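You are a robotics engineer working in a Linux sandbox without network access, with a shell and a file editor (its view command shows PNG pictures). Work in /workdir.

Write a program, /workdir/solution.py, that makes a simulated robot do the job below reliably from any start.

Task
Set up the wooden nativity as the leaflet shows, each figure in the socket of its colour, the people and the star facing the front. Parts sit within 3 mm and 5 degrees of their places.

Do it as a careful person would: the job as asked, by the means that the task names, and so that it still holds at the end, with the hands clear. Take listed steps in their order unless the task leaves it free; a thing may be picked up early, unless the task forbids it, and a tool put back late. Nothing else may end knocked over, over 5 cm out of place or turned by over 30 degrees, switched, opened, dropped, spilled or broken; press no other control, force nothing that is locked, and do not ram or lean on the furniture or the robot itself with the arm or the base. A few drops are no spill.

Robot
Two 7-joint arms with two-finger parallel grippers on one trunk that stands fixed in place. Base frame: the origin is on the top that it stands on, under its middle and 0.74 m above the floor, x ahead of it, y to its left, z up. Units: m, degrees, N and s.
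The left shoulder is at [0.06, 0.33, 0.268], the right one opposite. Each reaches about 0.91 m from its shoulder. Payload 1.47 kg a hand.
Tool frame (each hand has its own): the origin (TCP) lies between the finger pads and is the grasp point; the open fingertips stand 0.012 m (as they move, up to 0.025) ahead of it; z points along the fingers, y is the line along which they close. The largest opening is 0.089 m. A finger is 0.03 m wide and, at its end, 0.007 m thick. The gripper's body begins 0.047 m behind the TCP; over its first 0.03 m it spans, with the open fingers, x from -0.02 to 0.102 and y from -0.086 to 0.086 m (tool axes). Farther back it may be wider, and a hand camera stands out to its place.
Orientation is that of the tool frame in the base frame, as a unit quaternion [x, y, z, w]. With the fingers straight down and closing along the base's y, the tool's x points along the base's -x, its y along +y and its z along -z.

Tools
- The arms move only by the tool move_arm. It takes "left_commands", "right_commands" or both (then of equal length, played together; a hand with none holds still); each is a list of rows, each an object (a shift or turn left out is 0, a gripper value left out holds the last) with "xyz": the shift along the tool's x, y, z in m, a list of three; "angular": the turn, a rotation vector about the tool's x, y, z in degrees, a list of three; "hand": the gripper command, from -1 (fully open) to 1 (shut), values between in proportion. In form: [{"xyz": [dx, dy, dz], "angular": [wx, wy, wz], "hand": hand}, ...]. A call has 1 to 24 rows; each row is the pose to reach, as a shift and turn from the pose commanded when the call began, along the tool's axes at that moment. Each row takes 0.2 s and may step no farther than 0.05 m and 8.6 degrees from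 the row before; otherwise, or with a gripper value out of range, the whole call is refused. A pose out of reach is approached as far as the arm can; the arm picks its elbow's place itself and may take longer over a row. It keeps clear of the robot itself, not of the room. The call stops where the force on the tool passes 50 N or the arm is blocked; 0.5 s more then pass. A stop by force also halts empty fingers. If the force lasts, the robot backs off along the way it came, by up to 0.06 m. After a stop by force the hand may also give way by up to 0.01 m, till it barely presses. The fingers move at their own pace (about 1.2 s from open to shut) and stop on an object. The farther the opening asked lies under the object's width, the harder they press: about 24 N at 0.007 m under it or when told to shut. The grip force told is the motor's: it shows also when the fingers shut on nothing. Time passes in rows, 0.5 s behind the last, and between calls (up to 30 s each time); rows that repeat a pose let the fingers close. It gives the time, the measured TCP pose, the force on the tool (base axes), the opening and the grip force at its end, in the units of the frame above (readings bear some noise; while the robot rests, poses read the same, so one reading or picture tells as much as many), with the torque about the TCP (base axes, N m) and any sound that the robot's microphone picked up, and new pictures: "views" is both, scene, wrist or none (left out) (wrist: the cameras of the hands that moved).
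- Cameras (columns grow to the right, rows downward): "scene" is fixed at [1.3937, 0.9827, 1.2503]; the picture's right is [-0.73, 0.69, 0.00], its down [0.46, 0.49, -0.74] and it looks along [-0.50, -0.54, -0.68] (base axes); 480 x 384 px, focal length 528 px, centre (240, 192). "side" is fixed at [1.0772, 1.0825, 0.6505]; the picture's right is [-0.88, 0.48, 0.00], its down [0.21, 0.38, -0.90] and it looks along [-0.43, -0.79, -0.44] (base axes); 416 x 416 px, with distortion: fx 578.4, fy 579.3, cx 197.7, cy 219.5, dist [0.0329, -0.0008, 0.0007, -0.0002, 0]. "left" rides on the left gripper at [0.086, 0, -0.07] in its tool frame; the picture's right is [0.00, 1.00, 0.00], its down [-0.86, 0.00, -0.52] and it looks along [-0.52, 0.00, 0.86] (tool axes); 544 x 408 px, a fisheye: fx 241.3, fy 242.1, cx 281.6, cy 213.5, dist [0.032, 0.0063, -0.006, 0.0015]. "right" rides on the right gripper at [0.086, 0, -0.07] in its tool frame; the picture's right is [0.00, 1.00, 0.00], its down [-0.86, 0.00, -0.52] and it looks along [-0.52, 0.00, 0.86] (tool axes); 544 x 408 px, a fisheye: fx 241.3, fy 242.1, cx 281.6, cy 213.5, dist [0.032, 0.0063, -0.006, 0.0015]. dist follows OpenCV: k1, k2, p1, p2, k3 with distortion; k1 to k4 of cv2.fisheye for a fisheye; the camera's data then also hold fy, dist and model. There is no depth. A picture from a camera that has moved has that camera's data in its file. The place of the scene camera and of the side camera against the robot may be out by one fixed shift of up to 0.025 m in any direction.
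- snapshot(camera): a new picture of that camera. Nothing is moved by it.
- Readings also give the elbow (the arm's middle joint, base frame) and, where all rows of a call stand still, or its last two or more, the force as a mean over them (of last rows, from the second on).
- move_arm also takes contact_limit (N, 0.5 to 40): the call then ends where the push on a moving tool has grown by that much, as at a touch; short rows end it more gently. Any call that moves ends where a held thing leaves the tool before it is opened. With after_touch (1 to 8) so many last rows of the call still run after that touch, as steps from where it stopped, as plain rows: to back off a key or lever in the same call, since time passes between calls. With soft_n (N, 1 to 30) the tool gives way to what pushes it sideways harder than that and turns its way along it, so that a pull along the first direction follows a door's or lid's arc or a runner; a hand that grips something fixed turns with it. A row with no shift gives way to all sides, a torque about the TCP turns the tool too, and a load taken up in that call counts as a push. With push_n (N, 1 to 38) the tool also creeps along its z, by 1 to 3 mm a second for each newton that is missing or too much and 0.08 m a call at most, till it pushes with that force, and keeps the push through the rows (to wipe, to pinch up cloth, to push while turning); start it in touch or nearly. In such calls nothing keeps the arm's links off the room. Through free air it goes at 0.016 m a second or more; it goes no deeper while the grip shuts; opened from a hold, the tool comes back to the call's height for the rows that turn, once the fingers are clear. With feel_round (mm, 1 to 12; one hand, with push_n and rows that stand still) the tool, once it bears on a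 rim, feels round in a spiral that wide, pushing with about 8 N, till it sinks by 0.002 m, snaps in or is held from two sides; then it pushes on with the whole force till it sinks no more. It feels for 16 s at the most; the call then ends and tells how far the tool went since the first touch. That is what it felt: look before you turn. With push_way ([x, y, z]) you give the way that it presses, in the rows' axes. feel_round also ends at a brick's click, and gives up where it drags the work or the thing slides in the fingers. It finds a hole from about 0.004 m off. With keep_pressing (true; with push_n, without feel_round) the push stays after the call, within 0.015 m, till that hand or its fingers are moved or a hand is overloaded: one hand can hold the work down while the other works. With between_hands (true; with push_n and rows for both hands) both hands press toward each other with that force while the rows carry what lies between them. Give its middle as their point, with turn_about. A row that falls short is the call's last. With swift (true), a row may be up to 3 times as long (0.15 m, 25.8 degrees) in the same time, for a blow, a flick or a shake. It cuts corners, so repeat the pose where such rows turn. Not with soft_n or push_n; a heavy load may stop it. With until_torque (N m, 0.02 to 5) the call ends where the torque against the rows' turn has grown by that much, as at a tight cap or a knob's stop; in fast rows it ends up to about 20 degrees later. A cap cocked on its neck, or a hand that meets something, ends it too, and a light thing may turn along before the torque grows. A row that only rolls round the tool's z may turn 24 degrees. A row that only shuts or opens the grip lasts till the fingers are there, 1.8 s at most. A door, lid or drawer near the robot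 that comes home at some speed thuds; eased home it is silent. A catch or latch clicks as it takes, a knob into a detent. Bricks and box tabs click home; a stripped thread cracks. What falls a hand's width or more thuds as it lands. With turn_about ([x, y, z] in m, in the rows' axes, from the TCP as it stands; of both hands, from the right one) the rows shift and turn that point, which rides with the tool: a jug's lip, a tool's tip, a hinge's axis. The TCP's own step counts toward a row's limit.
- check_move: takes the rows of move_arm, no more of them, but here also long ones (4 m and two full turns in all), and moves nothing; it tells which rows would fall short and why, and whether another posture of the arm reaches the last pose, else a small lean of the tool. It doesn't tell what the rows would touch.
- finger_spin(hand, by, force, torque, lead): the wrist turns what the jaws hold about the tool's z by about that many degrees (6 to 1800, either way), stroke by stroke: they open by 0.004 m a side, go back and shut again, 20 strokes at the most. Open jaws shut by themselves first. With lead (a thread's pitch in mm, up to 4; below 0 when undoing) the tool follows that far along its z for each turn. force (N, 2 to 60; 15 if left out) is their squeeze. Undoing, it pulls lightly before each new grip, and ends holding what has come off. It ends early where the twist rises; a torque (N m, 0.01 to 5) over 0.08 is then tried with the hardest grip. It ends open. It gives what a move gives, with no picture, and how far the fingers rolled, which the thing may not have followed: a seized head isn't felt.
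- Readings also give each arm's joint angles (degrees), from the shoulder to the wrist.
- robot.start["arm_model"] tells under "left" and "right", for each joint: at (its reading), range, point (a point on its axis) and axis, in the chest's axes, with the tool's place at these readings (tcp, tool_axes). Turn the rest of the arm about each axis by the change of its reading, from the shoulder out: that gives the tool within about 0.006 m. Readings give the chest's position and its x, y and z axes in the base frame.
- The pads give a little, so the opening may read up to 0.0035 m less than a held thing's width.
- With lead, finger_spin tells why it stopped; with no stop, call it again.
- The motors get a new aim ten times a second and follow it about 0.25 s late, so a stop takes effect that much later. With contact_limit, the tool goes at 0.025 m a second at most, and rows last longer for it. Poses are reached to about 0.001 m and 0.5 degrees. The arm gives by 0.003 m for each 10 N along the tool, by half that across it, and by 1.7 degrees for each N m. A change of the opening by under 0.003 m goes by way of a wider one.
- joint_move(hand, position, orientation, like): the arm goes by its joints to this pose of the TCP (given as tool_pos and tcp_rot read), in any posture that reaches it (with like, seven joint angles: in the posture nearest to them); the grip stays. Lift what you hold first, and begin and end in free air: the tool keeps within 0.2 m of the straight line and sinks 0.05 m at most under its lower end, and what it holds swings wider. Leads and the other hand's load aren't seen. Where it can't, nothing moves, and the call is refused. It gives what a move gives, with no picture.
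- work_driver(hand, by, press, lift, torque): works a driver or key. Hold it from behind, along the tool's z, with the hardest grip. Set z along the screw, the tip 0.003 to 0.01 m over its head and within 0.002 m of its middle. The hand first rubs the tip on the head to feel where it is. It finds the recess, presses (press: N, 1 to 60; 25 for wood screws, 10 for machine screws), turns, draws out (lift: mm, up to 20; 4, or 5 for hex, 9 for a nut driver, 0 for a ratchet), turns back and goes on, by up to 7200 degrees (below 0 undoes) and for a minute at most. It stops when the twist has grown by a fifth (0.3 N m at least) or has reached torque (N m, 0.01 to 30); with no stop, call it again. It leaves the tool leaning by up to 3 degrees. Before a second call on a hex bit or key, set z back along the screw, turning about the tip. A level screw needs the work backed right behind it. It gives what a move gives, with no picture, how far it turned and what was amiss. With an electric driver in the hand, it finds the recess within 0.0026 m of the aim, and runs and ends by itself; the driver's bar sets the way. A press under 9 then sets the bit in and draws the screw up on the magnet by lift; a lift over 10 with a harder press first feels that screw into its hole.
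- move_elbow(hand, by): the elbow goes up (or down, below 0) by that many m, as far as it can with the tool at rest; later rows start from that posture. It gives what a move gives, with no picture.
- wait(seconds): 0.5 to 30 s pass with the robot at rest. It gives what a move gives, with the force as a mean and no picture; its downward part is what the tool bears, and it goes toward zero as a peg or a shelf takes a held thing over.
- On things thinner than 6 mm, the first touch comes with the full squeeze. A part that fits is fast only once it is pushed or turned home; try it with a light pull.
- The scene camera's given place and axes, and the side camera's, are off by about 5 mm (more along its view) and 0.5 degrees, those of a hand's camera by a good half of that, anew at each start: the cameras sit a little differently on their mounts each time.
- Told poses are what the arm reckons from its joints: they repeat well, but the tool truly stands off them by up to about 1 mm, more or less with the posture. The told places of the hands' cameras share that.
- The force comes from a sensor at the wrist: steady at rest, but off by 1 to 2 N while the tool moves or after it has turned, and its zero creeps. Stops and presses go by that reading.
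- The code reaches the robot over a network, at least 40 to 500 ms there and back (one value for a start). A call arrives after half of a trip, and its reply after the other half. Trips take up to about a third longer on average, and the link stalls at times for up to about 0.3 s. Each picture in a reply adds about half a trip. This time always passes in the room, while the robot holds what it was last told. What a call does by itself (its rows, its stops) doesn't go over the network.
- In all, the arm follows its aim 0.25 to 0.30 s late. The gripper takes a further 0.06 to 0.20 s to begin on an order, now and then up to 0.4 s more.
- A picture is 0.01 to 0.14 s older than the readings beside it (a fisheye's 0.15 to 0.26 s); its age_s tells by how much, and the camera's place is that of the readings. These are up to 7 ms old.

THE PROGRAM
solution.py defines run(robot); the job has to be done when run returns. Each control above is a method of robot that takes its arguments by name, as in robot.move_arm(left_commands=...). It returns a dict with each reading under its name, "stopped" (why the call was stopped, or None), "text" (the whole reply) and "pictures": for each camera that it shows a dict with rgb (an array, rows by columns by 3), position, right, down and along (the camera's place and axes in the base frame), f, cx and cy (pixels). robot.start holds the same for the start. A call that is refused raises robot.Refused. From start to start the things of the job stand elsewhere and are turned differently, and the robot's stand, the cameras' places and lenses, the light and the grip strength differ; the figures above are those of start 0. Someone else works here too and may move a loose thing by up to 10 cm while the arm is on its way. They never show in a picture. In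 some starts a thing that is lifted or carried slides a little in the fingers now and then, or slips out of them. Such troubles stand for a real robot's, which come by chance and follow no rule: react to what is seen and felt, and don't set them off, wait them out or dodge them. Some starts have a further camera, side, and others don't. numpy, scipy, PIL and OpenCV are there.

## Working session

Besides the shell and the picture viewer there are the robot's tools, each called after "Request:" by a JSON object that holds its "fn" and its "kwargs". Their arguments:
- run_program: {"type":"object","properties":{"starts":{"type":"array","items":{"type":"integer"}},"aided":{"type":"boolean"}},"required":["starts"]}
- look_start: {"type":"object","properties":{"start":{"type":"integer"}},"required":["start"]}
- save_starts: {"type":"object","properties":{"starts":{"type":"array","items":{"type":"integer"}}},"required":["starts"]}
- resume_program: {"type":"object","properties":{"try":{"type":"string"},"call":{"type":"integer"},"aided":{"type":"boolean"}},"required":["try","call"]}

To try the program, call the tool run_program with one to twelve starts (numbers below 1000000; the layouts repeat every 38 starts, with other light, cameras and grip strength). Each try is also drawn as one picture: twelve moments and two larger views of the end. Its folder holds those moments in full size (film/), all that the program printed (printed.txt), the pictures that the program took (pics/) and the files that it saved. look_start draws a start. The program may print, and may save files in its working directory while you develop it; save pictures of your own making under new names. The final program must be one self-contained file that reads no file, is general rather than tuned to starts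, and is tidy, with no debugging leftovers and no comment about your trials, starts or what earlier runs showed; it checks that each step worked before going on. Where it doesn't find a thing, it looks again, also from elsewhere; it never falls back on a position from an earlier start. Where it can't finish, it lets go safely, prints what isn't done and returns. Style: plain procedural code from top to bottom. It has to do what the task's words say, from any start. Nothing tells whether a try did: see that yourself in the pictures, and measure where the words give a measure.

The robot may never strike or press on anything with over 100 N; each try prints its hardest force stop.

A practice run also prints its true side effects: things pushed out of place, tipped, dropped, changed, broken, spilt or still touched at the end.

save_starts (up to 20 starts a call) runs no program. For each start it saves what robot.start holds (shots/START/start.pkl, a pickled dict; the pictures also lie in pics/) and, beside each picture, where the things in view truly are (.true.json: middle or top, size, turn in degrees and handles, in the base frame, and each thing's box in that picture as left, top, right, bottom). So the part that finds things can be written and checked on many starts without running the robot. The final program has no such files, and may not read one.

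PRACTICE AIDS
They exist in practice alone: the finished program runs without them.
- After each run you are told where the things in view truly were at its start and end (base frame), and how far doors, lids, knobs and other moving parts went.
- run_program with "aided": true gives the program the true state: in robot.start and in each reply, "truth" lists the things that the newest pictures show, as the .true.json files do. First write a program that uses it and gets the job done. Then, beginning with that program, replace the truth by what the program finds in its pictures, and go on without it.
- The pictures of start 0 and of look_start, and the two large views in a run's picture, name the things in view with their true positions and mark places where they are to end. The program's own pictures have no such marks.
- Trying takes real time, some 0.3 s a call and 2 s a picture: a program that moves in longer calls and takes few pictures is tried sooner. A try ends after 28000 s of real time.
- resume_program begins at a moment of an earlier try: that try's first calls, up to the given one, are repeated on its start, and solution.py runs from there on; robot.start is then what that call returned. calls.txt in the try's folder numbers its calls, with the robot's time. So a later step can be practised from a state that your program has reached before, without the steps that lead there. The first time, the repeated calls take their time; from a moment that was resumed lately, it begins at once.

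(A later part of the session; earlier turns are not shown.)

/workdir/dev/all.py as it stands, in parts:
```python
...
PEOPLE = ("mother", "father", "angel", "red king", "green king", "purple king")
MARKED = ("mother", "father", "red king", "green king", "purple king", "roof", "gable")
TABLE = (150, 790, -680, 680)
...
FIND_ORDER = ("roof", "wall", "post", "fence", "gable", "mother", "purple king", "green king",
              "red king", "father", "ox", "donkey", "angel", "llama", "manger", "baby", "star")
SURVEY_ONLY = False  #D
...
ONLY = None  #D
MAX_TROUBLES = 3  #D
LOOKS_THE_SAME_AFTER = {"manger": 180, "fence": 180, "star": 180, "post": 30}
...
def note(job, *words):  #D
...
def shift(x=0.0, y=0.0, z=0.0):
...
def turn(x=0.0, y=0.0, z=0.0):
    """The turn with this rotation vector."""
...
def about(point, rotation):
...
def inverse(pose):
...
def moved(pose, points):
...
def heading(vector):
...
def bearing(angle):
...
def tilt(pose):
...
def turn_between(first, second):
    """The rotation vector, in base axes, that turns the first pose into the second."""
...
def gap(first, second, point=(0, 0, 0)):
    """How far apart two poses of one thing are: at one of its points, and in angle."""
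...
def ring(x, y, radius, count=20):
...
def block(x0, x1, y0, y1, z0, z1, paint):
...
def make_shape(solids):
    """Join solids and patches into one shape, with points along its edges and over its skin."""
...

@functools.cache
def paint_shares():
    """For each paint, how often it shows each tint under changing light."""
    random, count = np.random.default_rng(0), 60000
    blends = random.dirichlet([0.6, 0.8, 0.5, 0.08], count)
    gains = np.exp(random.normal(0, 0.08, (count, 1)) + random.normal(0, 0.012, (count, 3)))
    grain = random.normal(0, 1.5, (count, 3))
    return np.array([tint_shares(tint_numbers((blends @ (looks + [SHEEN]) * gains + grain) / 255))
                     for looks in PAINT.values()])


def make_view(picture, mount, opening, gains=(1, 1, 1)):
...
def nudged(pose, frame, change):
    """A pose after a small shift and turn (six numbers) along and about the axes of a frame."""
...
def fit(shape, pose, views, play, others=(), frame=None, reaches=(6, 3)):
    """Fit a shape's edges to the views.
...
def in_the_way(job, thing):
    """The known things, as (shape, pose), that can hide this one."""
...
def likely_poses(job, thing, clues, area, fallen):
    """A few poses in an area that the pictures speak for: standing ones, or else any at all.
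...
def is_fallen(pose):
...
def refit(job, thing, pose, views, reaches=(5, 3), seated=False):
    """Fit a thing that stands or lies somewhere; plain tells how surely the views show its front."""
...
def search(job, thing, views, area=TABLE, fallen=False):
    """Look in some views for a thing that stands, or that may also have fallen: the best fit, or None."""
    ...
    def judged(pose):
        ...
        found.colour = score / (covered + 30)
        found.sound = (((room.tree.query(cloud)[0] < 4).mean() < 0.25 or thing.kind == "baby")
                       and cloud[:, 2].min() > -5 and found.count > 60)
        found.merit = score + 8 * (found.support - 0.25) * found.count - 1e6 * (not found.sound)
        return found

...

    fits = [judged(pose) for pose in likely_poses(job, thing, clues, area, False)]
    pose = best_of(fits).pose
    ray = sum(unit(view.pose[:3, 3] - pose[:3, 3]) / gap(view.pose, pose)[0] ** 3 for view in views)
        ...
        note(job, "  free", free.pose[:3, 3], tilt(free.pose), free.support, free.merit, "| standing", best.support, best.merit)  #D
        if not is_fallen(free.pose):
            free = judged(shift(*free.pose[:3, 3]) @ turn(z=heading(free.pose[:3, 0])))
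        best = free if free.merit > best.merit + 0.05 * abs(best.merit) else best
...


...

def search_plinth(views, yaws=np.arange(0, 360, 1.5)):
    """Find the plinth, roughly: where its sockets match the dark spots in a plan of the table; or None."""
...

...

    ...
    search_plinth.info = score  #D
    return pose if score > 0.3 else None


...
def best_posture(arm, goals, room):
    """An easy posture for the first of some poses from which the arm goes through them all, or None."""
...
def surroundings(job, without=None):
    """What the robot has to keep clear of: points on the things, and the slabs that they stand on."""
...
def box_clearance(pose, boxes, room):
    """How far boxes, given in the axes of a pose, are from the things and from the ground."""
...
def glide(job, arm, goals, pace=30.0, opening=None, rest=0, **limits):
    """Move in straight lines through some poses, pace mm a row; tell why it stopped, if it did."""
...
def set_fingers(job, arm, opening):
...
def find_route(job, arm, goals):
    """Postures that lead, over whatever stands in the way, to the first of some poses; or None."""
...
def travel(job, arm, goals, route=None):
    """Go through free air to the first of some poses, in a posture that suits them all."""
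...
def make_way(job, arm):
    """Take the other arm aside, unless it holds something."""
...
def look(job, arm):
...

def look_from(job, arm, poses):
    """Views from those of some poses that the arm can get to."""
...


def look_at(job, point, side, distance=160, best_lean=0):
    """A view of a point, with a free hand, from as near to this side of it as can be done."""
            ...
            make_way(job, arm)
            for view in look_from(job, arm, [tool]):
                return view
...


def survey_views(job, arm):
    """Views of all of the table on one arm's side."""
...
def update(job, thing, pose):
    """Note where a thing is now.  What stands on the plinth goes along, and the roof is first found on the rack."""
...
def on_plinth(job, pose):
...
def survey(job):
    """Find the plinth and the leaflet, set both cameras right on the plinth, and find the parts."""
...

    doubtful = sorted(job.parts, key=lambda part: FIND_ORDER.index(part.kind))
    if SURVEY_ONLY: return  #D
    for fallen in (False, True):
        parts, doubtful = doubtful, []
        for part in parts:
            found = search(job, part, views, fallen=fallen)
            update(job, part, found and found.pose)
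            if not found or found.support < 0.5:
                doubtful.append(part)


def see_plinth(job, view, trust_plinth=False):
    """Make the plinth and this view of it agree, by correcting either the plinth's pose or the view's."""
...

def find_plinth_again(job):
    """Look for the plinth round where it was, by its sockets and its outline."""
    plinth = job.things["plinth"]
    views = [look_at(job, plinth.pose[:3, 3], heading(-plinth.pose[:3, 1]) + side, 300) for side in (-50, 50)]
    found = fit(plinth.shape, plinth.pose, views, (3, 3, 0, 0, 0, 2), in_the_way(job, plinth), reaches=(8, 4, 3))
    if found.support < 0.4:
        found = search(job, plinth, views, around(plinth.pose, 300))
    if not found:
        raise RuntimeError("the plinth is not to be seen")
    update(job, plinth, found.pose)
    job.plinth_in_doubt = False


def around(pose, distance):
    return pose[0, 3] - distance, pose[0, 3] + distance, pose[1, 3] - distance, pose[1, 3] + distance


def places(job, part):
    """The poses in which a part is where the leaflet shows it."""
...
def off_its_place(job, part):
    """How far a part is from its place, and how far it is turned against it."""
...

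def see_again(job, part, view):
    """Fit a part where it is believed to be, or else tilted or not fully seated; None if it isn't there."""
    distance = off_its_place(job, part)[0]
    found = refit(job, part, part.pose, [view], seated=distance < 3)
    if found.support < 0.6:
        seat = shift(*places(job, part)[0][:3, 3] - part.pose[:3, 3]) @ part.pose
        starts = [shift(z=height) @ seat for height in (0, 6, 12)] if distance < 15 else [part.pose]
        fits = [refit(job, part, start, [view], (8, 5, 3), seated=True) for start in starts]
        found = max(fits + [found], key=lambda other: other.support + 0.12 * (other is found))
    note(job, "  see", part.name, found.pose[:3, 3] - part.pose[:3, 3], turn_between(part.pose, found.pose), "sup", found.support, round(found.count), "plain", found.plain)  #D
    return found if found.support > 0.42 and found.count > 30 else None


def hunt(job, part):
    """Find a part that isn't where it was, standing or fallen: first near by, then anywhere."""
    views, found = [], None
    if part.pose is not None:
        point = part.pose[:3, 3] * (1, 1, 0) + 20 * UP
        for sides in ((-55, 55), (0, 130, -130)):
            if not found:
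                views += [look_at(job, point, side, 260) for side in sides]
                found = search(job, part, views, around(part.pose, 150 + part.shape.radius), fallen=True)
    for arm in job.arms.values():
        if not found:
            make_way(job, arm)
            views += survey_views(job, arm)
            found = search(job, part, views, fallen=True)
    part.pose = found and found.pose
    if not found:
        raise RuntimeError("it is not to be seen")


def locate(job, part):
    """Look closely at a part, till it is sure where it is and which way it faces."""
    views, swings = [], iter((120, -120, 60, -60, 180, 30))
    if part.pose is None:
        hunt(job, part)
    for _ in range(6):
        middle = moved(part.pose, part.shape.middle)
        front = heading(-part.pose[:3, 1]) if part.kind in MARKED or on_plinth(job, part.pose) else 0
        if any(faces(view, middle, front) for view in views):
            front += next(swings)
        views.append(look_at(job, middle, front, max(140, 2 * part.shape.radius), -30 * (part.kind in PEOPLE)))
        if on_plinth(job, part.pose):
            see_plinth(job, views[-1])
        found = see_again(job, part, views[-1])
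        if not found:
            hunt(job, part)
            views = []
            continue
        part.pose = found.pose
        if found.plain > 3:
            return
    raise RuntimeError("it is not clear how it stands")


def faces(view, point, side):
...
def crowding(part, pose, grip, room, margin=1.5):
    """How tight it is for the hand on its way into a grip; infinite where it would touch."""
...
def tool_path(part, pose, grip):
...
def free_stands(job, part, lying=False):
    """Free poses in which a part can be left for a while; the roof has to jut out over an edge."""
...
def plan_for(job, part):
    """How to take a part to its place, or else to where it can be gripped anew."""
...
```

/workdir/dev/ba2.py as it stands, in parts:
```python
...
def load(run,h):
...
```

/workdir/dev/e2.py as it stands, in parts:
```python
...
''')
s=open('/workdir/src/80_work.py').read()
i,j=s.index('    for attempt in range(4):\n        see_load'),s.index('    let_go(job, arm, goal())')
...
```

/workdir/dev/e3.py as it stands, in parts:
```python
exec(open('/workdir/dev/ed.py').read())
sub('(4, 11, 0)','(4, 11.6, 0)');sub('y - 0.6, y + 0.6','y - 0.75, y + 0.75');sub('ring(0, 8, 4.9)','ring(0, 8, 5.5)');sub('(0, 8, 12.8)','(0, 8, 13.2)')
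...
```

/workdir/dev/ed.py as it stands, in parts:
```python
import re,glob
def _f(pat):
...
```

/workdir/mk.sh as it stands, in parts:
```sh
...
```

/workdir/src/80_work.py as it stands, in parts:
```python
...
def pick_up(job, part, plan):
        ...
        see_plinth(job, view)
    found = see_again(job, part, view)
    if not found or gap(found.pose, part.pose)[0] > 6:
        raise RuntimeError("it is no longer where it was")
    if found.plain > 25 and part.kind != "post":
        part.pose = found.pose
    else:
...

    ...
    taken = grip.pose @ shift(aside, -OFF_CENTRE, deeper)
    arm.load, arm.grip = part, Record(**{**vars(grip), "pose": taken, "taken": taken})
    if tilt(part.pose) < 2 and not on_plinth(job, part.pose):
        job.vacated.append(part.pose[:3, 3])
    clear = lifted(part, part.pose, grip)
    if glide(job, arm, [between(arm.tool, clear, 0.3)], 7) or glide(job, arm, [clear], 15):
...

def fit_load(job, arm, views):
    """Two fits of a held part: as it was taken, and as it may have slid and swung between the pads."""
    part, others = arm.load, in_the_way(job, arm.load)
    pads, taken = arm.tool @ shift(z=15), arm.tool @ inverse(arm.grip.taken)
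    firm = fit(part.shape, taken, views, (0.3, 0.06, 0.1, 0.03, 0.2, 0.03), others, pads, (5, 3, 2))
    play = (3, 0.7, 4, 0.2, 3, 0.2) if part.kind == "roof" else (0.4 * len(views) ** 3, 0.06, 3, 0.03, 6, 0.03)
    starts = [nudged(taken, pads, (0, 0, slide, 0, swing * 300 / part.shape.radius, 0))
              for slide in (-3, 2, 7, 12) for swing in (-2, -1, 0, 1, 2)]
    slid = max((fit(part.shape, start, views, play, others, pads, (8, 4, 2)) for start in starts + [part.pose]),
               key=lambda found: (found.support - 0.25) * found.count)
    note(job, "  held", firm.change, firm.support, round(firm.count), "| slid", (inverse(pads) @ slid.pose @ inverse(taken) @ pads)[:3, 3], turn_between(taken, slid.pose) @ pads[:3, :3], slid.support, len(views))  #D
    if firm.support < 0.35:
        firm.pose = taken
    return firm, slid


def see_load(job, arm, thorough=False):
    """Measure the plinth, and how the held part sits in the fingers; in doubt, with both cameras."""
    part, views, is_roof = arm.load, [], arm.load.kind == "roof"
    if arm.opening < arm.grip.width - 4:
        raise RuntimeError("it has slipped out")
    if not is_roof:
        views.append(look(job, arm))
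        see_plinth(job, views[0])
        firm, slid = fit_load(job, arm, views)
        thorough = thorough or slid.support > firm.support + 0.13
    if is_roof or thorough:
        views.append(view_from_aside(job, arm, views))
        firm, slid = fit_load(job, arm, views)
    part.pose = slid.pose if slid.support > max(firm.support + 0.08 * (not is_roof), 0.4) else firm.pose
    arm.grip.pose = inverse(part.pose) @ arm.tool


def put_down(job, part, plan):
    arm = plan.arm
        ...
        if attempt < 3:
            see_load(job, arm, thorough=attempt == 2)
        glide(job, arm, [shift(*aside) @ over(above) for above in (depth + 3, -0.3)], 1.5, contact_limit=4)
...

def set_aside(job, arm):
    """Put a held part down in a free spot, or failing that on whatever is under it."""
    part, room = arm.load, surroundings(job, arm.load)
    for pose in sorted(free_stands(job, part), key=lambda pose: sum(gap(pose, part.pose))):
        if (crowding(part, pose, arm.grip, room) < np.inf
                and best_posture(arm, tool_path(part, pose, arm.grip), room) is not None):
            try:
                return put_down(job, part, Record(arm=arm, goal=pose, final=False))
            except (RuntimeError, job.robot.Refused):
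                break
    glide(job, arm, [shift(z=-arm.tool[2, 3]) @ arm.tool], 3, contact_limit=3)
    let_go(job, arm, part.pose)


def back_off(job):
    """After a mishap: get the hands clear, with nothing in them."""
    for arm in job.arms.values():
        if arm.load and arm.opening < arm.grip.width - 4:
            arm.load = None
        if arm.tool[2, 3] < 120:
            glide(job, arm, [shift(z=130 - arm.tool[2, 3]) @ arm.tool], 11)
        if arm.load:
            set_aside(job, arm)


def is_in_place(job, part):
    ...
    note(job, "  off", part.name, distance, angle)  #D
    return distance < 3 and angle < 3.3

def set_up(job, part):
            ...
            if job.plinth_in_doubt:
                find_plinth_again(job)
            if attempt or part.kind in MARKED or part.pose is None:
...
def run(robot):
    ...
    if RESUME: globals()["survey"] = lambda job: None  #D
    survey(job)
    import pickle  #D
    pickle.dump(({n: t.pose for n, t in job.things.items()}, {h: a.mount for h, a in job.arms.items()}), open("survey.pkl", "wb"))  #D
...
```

```bash
cd /workdir && python3 - <<'E'
exec(open('dev/ed.py').read())
# search
sub('''        found.sound = (((room.tree.query(cloud)[0] < 4).mean() < 0.25 or thing.kind == "baby")
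                       and cloud[:, 2].min() > -5 and found.count > 60)
''','''        apart = (room.tree.query(cloud)[0] < 4).mean() < (0.9 if thing.kind in ("baby", "gable") else 0.25)
        found.sound = apart and cloud[:, 2].min() > -5 and found.count > 60
''')
sub('''    fits = [judged(pose) for pose in likely_poses(job, thing, clues, area, False)]
''','''    fits = [judged(pose) for pose in [*likely_poses(job, thing, clues, area, False), thing.pose] if pose is not None]
''')
sub('''        if not is_fallen(free.pose):
            free =''','''        if thing.kind == "roof" and tilt(free.pose) > 90:
            free = judged(free.pose @ about(shape.middle, (0, 180, 0)))
        if np.radians(tilt(free.pose)) * shape.radius < 2.5:
            free =''')
sub('''            found = search(job, part, views, fallen=fallen)
            update(job, part, found and found.pose)
            if not found or found.support < 0.5:
                doubtful.append(part)
''','''XX''')
sub('''    doubtful = sorted(job.parts, key=lambda part: FIND_ORDER.index(part.kind))
    if SURVEY_ONLY: return  #D
    for fallen in (False, True):
        parts, doubtful = doubtful, []
        for part in parts:
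XX''','''    doubtful = []
    if SURVEY_ONLY: return  #D
    for part in sorted(job.parts, key=lambda part: FIND_ORDER.index(part.kind)):
        found = search(job, part, views)
        update(job, part, found and found.pose)
        if not found or found.support < 0.56:
            doubtful.append((part, around(part.pose, 90) if found and found.support > 0.48 else TABLE))
    for part, area in doubtful:
        found = search(job, part, views, area, fallen=True)
        update(job, part, found and found.pose)
''')
subdef('look_from','''
def look_from(job, arm, poses, wide=True):
    """Views from those of some poses that the arm can get to; wide takes the fingers out of the way."""
    views = []
    for pose in poses:
        route = find_route(job, arm, [pose])
        if route:
            travel(job, arm, [pose], route)
            if wide and arm.opening < 80 and min(box_clearance(pose, hand_boxes(WIDEST), surroundings(job))) > 20:
                set_fingers(job, arm, WIDEST)
            views.append(look(job, arm))
    return views
''')
sub("def look_at(job, point, side, distance=160, best_lean=0):","def look_at(job, point, side, distance, best_lean=0, wide=True):")
sub("for view in look_from(job, arm, [tool]):","for view in look_from(job, arm, [tool], wide):")
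subdef('see_again','''
def see_again(job, part, view):
    """Fit a part where it is believed to be; sure tells that it is there, and not raised or tilted."""
    found = refit(job, part, part.pose, [view], seated=off_its_place(job, part)[0] < 3)
    starts = [shift(z=height) @ part.pose for height in (6, 12)]
    starts += [shift(z=5) @ part.pose @ turn(*lean) for lean in ring(0, 0, min(12, 500 / part.shape.radius), 4)]
    askew = [fit(part.shape, start, [view], (1, 1, 3, 4, 4, 2), in_the_way(job, part)) for start in starts]
    rival = max([other.support for other in askew if sum(gap(other.pose, part.pose)) > 5], default=0)
    found.there = found.support > 0.42 and found.count > 30
    found.sure = found.there and found.support > max(0.5, rival + 0.04)
    note(job, "  see", part.name, found.pose[:3, 3] - part.pose[:3, 3], turn_between(part.pose, found.pose), "sup", found.support, round(found.count), "plain", found.plain, "rival", rival)  #D
    if found.plain < 3 or part.kind == "post":
        found.pose[:3, :3] = part.pose[:3, :3]
    return found
''')
subdef('hunt','''
def hunt(job, part):
    """Find a part, standing or fallen, from several sides: first round where it was, then anywhere."""
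    for _ in range(3):
        views, found = [], None
        if part.pose is not None:
            middle, swing = moved(part.pose, part.shape.middle), job.random.uniform(-20, 20)
            for side in (-100, 0, 100):
                views.append(look_at(job, middle, side + swing, 150 + part.shape.radius, -20))
                if on_plinth(job, part.pose):
                    see_plinth(job, views[-1], trust_plinth=len(views) > 1)
            found = search(job, part, views, around(part.pose, 130 + part.shape.radius), fallen=True)
            if found and gap(found.pose, part.pose, part.shape.middle)[0] < 60:
                return update(job, part, found.pose)
        for arm in job.arms.values():
            if not found:
                make_way(job, arm)
                views += survey_views(job, arm)
                found = search(job, part, views, fallen=True)
        if not found:
            break
        part.pose = found.pose
    raise RuntimeError("it is not to be seen")
''')
subdef('locate','''
def locate(job, part):
    """Look closely at a part, till it is sure where it is and, if any side shows it, which way it faces."""
    views, swings, hunted = [], iter((120, -120, 60, -60, 180, 30)), part.pose is None or is_fallen(part.pose)
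    if hunted:
        hunt(job, part)
    while len(views) < 6 and not is_fallen(part.pose):
        middle = moved(part.pose, part.shape.middle)
        front = heading(-part.pose[:3, 1]) if part.kind in MARKED or on_plinth(job, part.pose) else 0
        if any(faces(view, middle, front) for view in views):
            front += next(swings)
        lean = -30 if part.kind in PEOPLE + ("manger", "baby", "star") else 0
        views.append(look_at(job, middle, front, max(140, 2 * part.shape.radius), lean, wide=False))
        if on_plinth(job, part.pose):
            see_plinth(job, views[-1])
        found = see_again(job, part, views[-1])
        if found.sure or (found.there and hunted):
            part.pose = found.pose
            if found.plain > 3:
                break
        elif not hunted:
            hunt(job, part)
            views, hunted = [], True
''')
sub('''    if not found or gap(found.pose, part.pose)[0] > 6:
''','''    if not found.there or gap(found.pose, part.pose, part.shape.middle)[0] > 6:
''')
sub('''    if found.plain > 25 and part.kind != "post":
''','''    if found.plain > 25:
''')
sub('''    arm.load, arm.grip = part, Record(**{**vars(grip), "pose": taken, "taken": taken})
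    if tilt(part.pose) < 2 and not on_plinth(job, part.pose):
''','''    arm.load, arm.grip = part, Record(**{**vars(grip), "pose": taken, "taken": taken})
    arm.grip.in_doubt = tilt(part.pose) > 2.5
    if tilt(part.pose) < 2 and not on_plinth(job, part.pose):
''')
subdef('fit_load','''
def fit_load(job, arm, views):
    """Two fits of a held part: as it was taken, and as it may have slid and swung between the pads."""
    part, others = arm.load, in_the_way(job, arm.load) + [(hand_shape(arm.grip.width), arm.tool)]
    pads, taken = arm.tool @ shift(z=15), arm.tool @ inverse(arm.grip.taken)
    firm = fit(part.shape, taken, views, (0.3, 0.06, 0.1, 0.03, 0.2, 0.03), others, pads, (5, 3, 2))
    play = (3, 0.7, 4, 0.2, 3, 0.2) if part.kind == "roof" else (0.4 * len(views) ** 3, 0.06, 3, 0.03, 6, 0.03)
    if arm.grip.in_doubt and len(views) > 1:
        play = (3, 0.5, 3, 1, 6, 1)
    starts = [nudged(taken, pads, (0, 0, 0, 0, swing * 300 / part.shape.radius, 0)) for swing in range(-2, 3)]
    starts = [shift(z=-slide) @ start for slide in (-3, 2, 7, 12, 18) for start in starts]
    slid = max((fit(part.shape, start, views, play, others, pads, (8, 4, 2)) for start in starts + [taken]),
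               key=lambda found: (found.support - 0.25) * found.count)
    note(job, "  held", firm.change, firm.support, round(firm.count), "| slid", (inverse(pads) @ slid.pose @ inverse(taken) @ pads)[:3, 3], turn_between(taken, slid.pose) @ pads[:3, :3], slid.support, len(views))  #D
    if firm.support < 0.35:
        firm.pose = taken
    return firm, slid
''')
subdef('see_load','''
def see_load(job, arm, thorough=False):
    """Measure the plinth, and how the held part sits in the fingers; in doubt, also from aside."""
    part, grip, views = arm.load, arm.grip, []
    if arm.opening < grip.width - 4:
        raise RuntimeError("it has slipped out")
    if part.kind != "roof":
        views.append(look(job, arm))
        see_plinth(job, views[0])
        firm, slid = fit_load(job, arm, views)
        part.pose = firm.pose
        thorough |= slid.support > firm.support + 0.1 and sum(gap(slid.pose, firm.pose)) > 2.5
    if thorough or grip.in_doubt or not views:
        firm, slid = fit_load(job, arm, views + [view_from_aside(job, arm, views)])
        part.pose = slid.pose if slid.support > max(firm.support + 0.03 * len(views), 0.36) else firm.pose
        grip.taken, grip.in_doubt = inverse(part.pose) @ arm.tool, False
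    grip.pose = inverse(part.pose) @ arm.tool
''')
sub("see_load(job, arm, thorough=attempt == 2)","see_load(job, arm, thorough=attempt > 0)")
s=open('src/25_hand.py').read().rstrip('\n')+'''


@functools.cache
def hand_shape(opening):
    """The hand as a shape that hides what it holds."""
    return make_shape([block(*np.c_[middle - half - (1, 0, 1), middle + half + (1, 0, 1)].ravel(), "black")
                       for middle, half in zip(*hand_boxes(opening)) if middle[0] < 50])


'''
open('src/25_hand.py','w').write(s)
subdef('set_aside','''
def set_aside(job, arm):
    """Put a held part down in a free spot, or failing that on whatever is under it."""
    part, room = arm.load, surroundings(job, arm.load)
    stands = free_stands(job, part) + free_stands(job, part, lying=True)
    for pose in sorted(stands, key=lambda pose: sum(gap(pose, part.pose)) + 10 * tilt(pose)):
        if (arm.opening > arm.grip.width - 4 and crowding(part, pose, arm.grip, room) < np.inf
                and best_posture(arm, tool_path(part, pose, arm.grip), room) is not None):
            try:
                return put_down(job, part, Record(arm=arm, goal=pose, final=False))
            except (RuntimeError, job.robot.Refused):
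                break
    if arm.opening > 1:
        glide(job, arm, [shift(z=-arm.tool[2, 3]) @ arm.tool], 3, contact_limit=3)
        let_go(job, arm, part.pose)
''')
subdef('back_off','''
def back_off(job):
    """After a mishap: get the hands clear, with nothing in them."""
    for arm in job.arms.values():
        if arm.tool[2, 3] < 120:
            glide(job, arm, [shift(z=130 - arm.tool[2, 3]) @ arm.tool], 11)
        if arm.load and arm.opening > 1:
            set_aside(job, arm)
        if arm.load:
            arm.load.pose[2, 3], arm.load = 8, None
''')
subdef('set_up','''
def set_up(job, part, look_first=False):
    """Bring a part to its place and see that it is there; tell whether that worked."""
    troubled = True
    for attempt in range(10):
        try:
            note(job, "=====", part.name, attempt)  #D
            if troubled:
                back_off(job)
            if job.plinth_in_doubt:
                find_plinth_again(job)
            troubled = False
            if attempt or look_first or part.kind in MARKED or part.pose is None or tilt(part.pose) > 1:
                locate(job, part)
            if is_in_place(job, part):
                return True
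            plan = plan_for(job, part)
            note(job, "  plan", plan.arm.hand, "final" if plan.final else "VIA%.0f" % tilt(plan.goal), plan.grip.width, plan.grip.pose[:3, 3], plan.grip.pose[:3, 2], plan.grip.pose[:3, 0], job.info[0], job.info[1], np.array(job.info[2]))  #D
            pick_up(job, part, plan)
            if part.name in DROP and not part.mishaps: drop(job, part, plan)  #D
            put_down(job, part, plan)
        except (RuntimeError, job.robot.Refused) as trouble:
            note(job, "  TROUBLE", part.name, trouble)  #D
            print(f"{part.name}: {trouble}")
            part.mishaps, troubled = part.mishaps + 1, True
            if part.mishaps > MAX_TROUBLES: return False  #D
    return False


def drop(job, part, plan):  #D
    arm, random = plan.arm, np.random.default_rng(int(job.time * 10))  #D
    if random.random() < 0.5: travel(job, arm, tool_path(part, plan.goal, arm.grip)[::-1])  #D
    glide(job, arm, [about(arm.tool[:3, 3], bearing(random.uniform(0, 360)) * 20) @ arm.tool])  #D
    set_fingers(job, arm, 60); set_fingers(job, arm, 0)  #D


def out_of_place(job, parts):
    """Those of some parts that two last looks at the whole show not to be in their places."""
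    plinth = job.things["plinth"]
    views = []
    for side in (-25, 25):
        views.append(look_at(job, moved(plinth.pose, (0, 10, 70)), heading(-plinth.pose[:3, 1]) + side, 260, -30))
        see_plinth(job, views[-1], trust_plinth=len(views) > 1)
    fits = [fit(part.shape, part.pose, views, (0.3, 0.3, 0.3, 0, 0, 0.3), in_the_way(job, part)) for part in parts]
    note(job, "last look", *[f"{p.name[:8]} {f.support:.2f}/{f.count:.0f}" for p, f in zip(parts, fits)])  #D
    return [part for part, found in zip(parts, fits) if found.count > 60 and found.support < 0.35]
''')
s=open('src/80_work.py').read()
s=s[:s.index('    survey(job)\n')]+'''    undone = list(job.parts)
    try:
        survey(job)
        pickle.dump(({n: t.pose for n, t in job.things.items()}, {h: a.mount for h, a in job.arms.items()}), open("survey.pkl", "wb"))  #D
        if SURVEY_ONLY: return  #D
        for again in (False, True):
            for part in list(undone):
                if ONLY and part.name not in ONLY: undone.remove(part); continue  #D
                if not any(other.name in part.under for other in undone) and set_up(job, part, again):
                    undone.remove(part)
            undone += out_of_place(job, [part for part in job.parts if part not in undone])
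            undone.sort(key=job.parts.index)
            if ONLY or DROP: break  #D
    except (RuntimeError, robot.Refused) as trouble:
        print("Stopped:", trouble)
    try:
        back_off(job)
        for arm in job.arms.values():
            make_way(job, arm)
    except (RuntimeError, robot.Refused) as trouble:
        print("The hands could not be taken aside:", trouble)
    print("Not done: " + ", ".join(part.name for part in undone) if undone else "The nativity is set up.")
'''
open('src/80_work.py','w').write(s)
sub("angle < 3.3","angle < 3")
sub("MAX_TROUBLES = 3  #D","MAX_TROUBLES = 4  #D\nDROP = ()  #D")
subdef('find_plinth_again','''
def find_plinth_again(job):
    """Look for the plinth round where it was, by the sockets that still show."""
    plinth = job.things["plinth"]
    for side in (0, -50, 50):
        view = look_at(job, plinth.pose[:3, 3], heading(-plinth.pose[:3, 1]) + side, 300)
        former = plinth.pose
        for pose in (former, search_plinth([view], least=0)):
            update(job, plinth, pose)
            found = fit(plinth.shape, pose, [view], (3, 3, 0, 0, 0, 2), in_the_way(job, plinth), reaches=(8, 4, 3))
            update(job, plinth, found.pose if found.support > 0.5 else former)
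            if found.support > 0.5:
                job.plinth_in_doubt = False
                return
    raise RuntimeError("the plinth is not to be seen")
''')
sub("def search_plinth(views, yaws=np.arange(0, 360, 1.5)):","def search_plinth(views, yaws=np.arange(0, 360, 1.5), least=0.3):")
sub("return pose if score > 0.3 else None","return pose if score > least else None")
E
./mk.sh; cat sm.py
```

```text
1990 solution.py
#!/usr/bin/env python3
# sm.py RUN: one line per part
import sys,glob,re
for d in sorted(glob.glob(f'/workdir/runs/{sys.argv[1]}*')):
    out=[];last=None
    for l in open(d+'/log.txt',errors='ignore'):
        w=l.split()
        if len(w)<2: continue
        if w[1]=='=====':
            n=' '.join(w[2:-1])
            out.append(f'| {n}:' if n!=last else '/');last=n
        elif w[1] in('insert','pushed','wiggled'): out.append(w[1][0]+'%.0f'%float(re.findall(r'\[([^\]]*)\]',l)[0].split()[2]))
        elif w[1]=='plan' and w[3]=='VIA': out.append('via')
        elif w[1]=='TROUBLE': out.append(f'!!{w[0]} '+' '.join(w[2:])[len(last)+1:][:50]+'!!')
        elif w[1]=='search' and last: out.append('S')
        elif w[1]=='held' and w[-1]=='2': out.append('H2')
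        elif w[1]=='neighbour': out.append('N')
        elif w[1]=='off' and float(w[-2])<20: out.append('(%.1f,%.1f)'%(float(w[-2]),float(w[-1])))
    print(d[14:],w[0],' '.join(out).replace(' / ','/'));print()
```

```bash
cd /workdir && wc -l src/*.py solution.py && cat sm.py && cat mk.sh && cat src/10_head.py && ls
```

```text
   150 src/10_head.py
   320 src/20_shapes.py
    34 src/25_hand.py
   247 src/30_vision.py
   270 src/40_find.py
   269 src/50_arm.py
   233 src/60_look.py
   201 src/70_plan.py
   266 src/80_work.py
  1990 solution.py
  3980 total
#!/usr/bin/env python3
# sm.py RUN: one line per part
import sys,glob,re
for d in sorted(glob.glob(f'/workdir/runs/{sys.argv[1]}*')):
    out=[];last=None
    for l in open(d+'/log.txt',errors='ignore'):
        w=l.split()
        if len(w)<2: continue
        if w[1]=='=====':
            n=' '.join(w[2:-1])
            out.append(f'| {n}:' if n!=last else '/');last=n
        elif w[1] in('insert','pushed','wiggled'): out.append(w[1][0]+'%.0f'%float(re.findall(r'\[([^\]]*)\]',l)[0].split()[2]))
        elif w[1]=='plan' and w[3]=='VIA': out.append('via')
        elif w[1]=='TROUBLE': out.append(f'!!{w[0]} '+' '.join(w[2:])[len(last)+1:][:50]+'!!')
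        elif w[1]=='search' and last: out.append('S')
        elif w[1]=='held' and w[-1]=='2': out.append('H2')
        elif w[1]=='neighbour': out.append('N')
        elif w[1]=='off' and float(w[-2])<20: out.append('(%.1f,%.1f)'%(float(w[-2]),float(w[-1])))
    print(d[14:],w[0],' '.join(out).replace(' / ','/'));print()
#!/bin/bash
# mk.sh [final|survey]
cd /workdir
if [ "$1" = final ]; then cat src/*.py | grep -v '#D$' | cat -s | python3 -c "
import sys,re
s=sys.stdin.read()
s=re.sub(r'\n\n(?=def |@functools|# -----)','\n\n\n',s)
s=re.sub(r'(# -----[^\n]*)\n\n\n',r'\1\n\n',s)
sys.stdout.write(s)" > solution.py
elif [ "$1" = survey ]; then cat src/*.py | sed 's/^SURVEY_ONLY = False/SURVEY_ONLY = True/' > solution.py
else cat src/*.py > solution.py; fi
python3 -m py_compile solution.py && wc -l solution.py
"""Set up the wooden nativity, step by step as its leaflet shows.

Every part is found by fitting its shape to the hand cameras' pictures.  A grip is chosen that is
clear of all else both where the part is and where it goes, the part is measured again in the
fingers, eased into its place, and checked there.

Lengths are in mm and angles in degrees; poses are 4 x 4 matrices in the base frame.  A part's own
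frame has its origin under the middle of its foot, z up, and its front towards -y.
"""
import functools
import itertools
from types import SimpleNamespace as Record

import cv2
import numpy as np
from scipy.ndimage import gaussian_filter
from scipy.optimize import least_squares
from scipy.spatial import cKDTree
from scipy.spatial.transform import Rotation

HANDS = ("left", "right")
SIDE = {"left": 1, "right": -1}
OTHER = {"left": "right", "right": "left"}
UP = np.array([0.0, 0.0, 1.0])
CORNERS = np.array(list(itertools.product((-1, 1), repeat=3)))
UPRIGHT = np.array([0.0, -15.0, 0.0, 110.0, 0.0, 85.0, 0.0])
STRETCHED = 38
PEOPLE = ("mother", "father", "angel", "red king", "green king", "purple king")
MARKED = ("mother", "father", "red king", "green king", "purple king", "roof", "gable")
TABLE = (150, 790, -680, 680)
SLABS = {"plinth": [(-160, 160, -95, 95, 20)], "roof": [(-98, 98, -47, 47, 6)],
         "rack": [(-130, 130, -55, 205, 8), (-127, 127, 121, 199, 20), (-50, 50, -30, 30, 28)]}

# The leaflet's steps: name, kind, place on the plinth, how deep it goes in or on, what it rests on.
POSTS = ("left post", "right post")
STEPS = [
    ("manger", "manger", (0, 32, 8), 12, ()),
    ("baby", "baby", (0, 32, 32), 5, ()),
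    ("mother", "mother", (-41, 40, 8), 12, ()),
    ("father", "father", (41, 40, 8), 12, ()),
    ("ox", "ox", (-121, 22, 8), 12, ()),
    ("donkey", "donkey", (121, 22, 8), 12, ()),
    ("wall", "wall", (0, 78, 8), 12, ()),
    ("left fence", "fence", (-121, 78, 8), 12, ()),
    ("right fence", "fence", (121, 78, 8), 12, ()),
    ("left post", "post", (-72, 8, 8), 12, ()),
    ("right post", "post", (72, 8, 8), 12, ()),
    ("roof", "roof", (0, 41, 106), 18, POSTS),
    ("gable", "gable", (0, 8, 112), 12, POSTS),
    ("star", "star", (0, 8, 154), 11, ("gable",)),
    ("llama", "llama", (-118, -56, 8), 12, ()),
    ("angel", "angel", (-48, -56, 8), 12, ()),
    ("red king", "red king", (40, -56, 8), 12, ()),
    ("green king", "green king", (85, -56, 8), 12, ()),
    ("purple king", "purple king", (130, -56, 8), 12, ())]
FIND_ORDER = ("roof", "wall", "post", "fence", "gable", "mother", "purple king", "green king",
              "red king", "father", "ox", "donkey", "angel", "llama", "manger", "baby", "star")
SURVEY_ONLY = False  #D
RESUME = None  #D
ONLY = None  #D
MAX_TROUBLES = 4  #D
DROP = ()  #D
LOOKS_THE_SAME_AFTER = {"manger": 180, "fence": 180, "star": 180, "post": 30}
FREE_SPOTS = [(-4, -50, 20), (85, -22, 20), (-85, -24, 20), (0, -22, 20)]
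PLINTH_EDGE_SPOTS = [(-130, -70, 20), (0, -70, 20), (130, -70, 20)]
RACK_SPOTS = [(0, 0, 28), (-102, 160, 20), (-85, 175, 20), (0, 177, 20)]


def note(job, *words):  #D
    import pickle  #D
    with open("log.txt", "a") as log, np.printoptions(precision=2, suppress=True, linewidth=200):  #D
        print(f"{job.time:6.1f}", *[round(w, 2) if isinstance(w, float) else w for w in words], file=log)  #D
    with open("states.pkl", "ab") as f:  #D
        pickle.dump(dict(time=job.time, tag=" ".join(map(str, words[:3])).strip(), poses={n: t.pose for n, t in job.things.items()}, vacated=job.vacated,  #D
                         arms={h: dict(tool=a.tool, joints=a.joints, mount=a.mount, gains=a.gains, opening=a.opening, parked=a.parked, grip=a.grip and vars(a.grip), load=a.load and a.load.name) for h, a in job.arms.items()}), f)  #D


def states_of(run):  #D
    import pickle  #D
    f, out = open(f"/workdir/runs/{run}/states.pkl", "rb"), []  #D
    while f.peek(1): out.append(pickle.load(f))  #D
    return out  #D


def restore(job, state):  #D
    for n, pose in state["poses"].items(): (job.things.get(n) or add_thing(job, n, n, 0)).pose = pose  #D
    job.vacated, job.time = state["vacated"], state["time"]  #D
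    for h, a in state["arms"].items():  #D
        vars(job.arms[h]).update({**a, "grip": a["grip"] and Record(**a["grip"]), "load": a["load"] and job.things[a["load"]]})  #D


# ---------------------------------------------------------------- poses

def shift(x=0.0, y=0.0, z=0.0):
    pose = np.eye(4)
    pose[:3, 3] = x, y, z
    return pose


def turn(x=0.0, y=0.0, z=0.0):
    """The turn with this rotation vector."""
    pose = np.eye(4)
    pose[:3, :3] = cv2.Rodrigues(np.radians([float(x), float(y), float(z)]))[0]
    return pose


def about(point, rotation):
    return shift(*point) @ turn(*rotation) @ shift(*-np.asarray(point))


def inverse(pose):
    return np.linalg.inv(pose)


def moved(pose, points):
    return np.asarray(points, float) @ pose[:3, :3].T + pose[:3, 3]


def unit(vectors):
    return vectors / (np.linalg.norm(vectors, axis=-1, keepdims=True) + 1e-12)


def heading(vector):
    return np.degrees(np.arctan2(vector[1], vector[0]))


def bearing(angle):
    return turn(z=angle)[:3, 0]


def tilt(pose):
    return np.degrees(np.arccos(np.clip(pose[2, 2], -1, 1)))


def turn_between(first, second):
    """The rotation vector, in base axes, that turns the first pose into the second."""
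    return Rotation.from_matrix(second[:3, :3] @ first[:3, :3].T).as_rotvec(degrees=True)


def gap(first, second, point=(0, 0, 0)):
    """How far apart two poses of one thing are: at one of its points, and in angle."""
    return (np.linalg.norm(moved(first, point) - moved(second, point)),
            np.linalg.norm(turn_between(first, second)))


def tool_pose(position, yaw, lean=0.0):
    """Fingers down and the camera on the side of yaw; a lean swings the fingers to that side."""
    return shift(*position) @ turn(z=yaw) @ turn(x=180) @ turn(y=lean)


__pycache__
cam.py
dev
lg.sh
mk.sh
pics
rs.py
runs
shots
sm.py
solution.py
src
start0
tr.py
```

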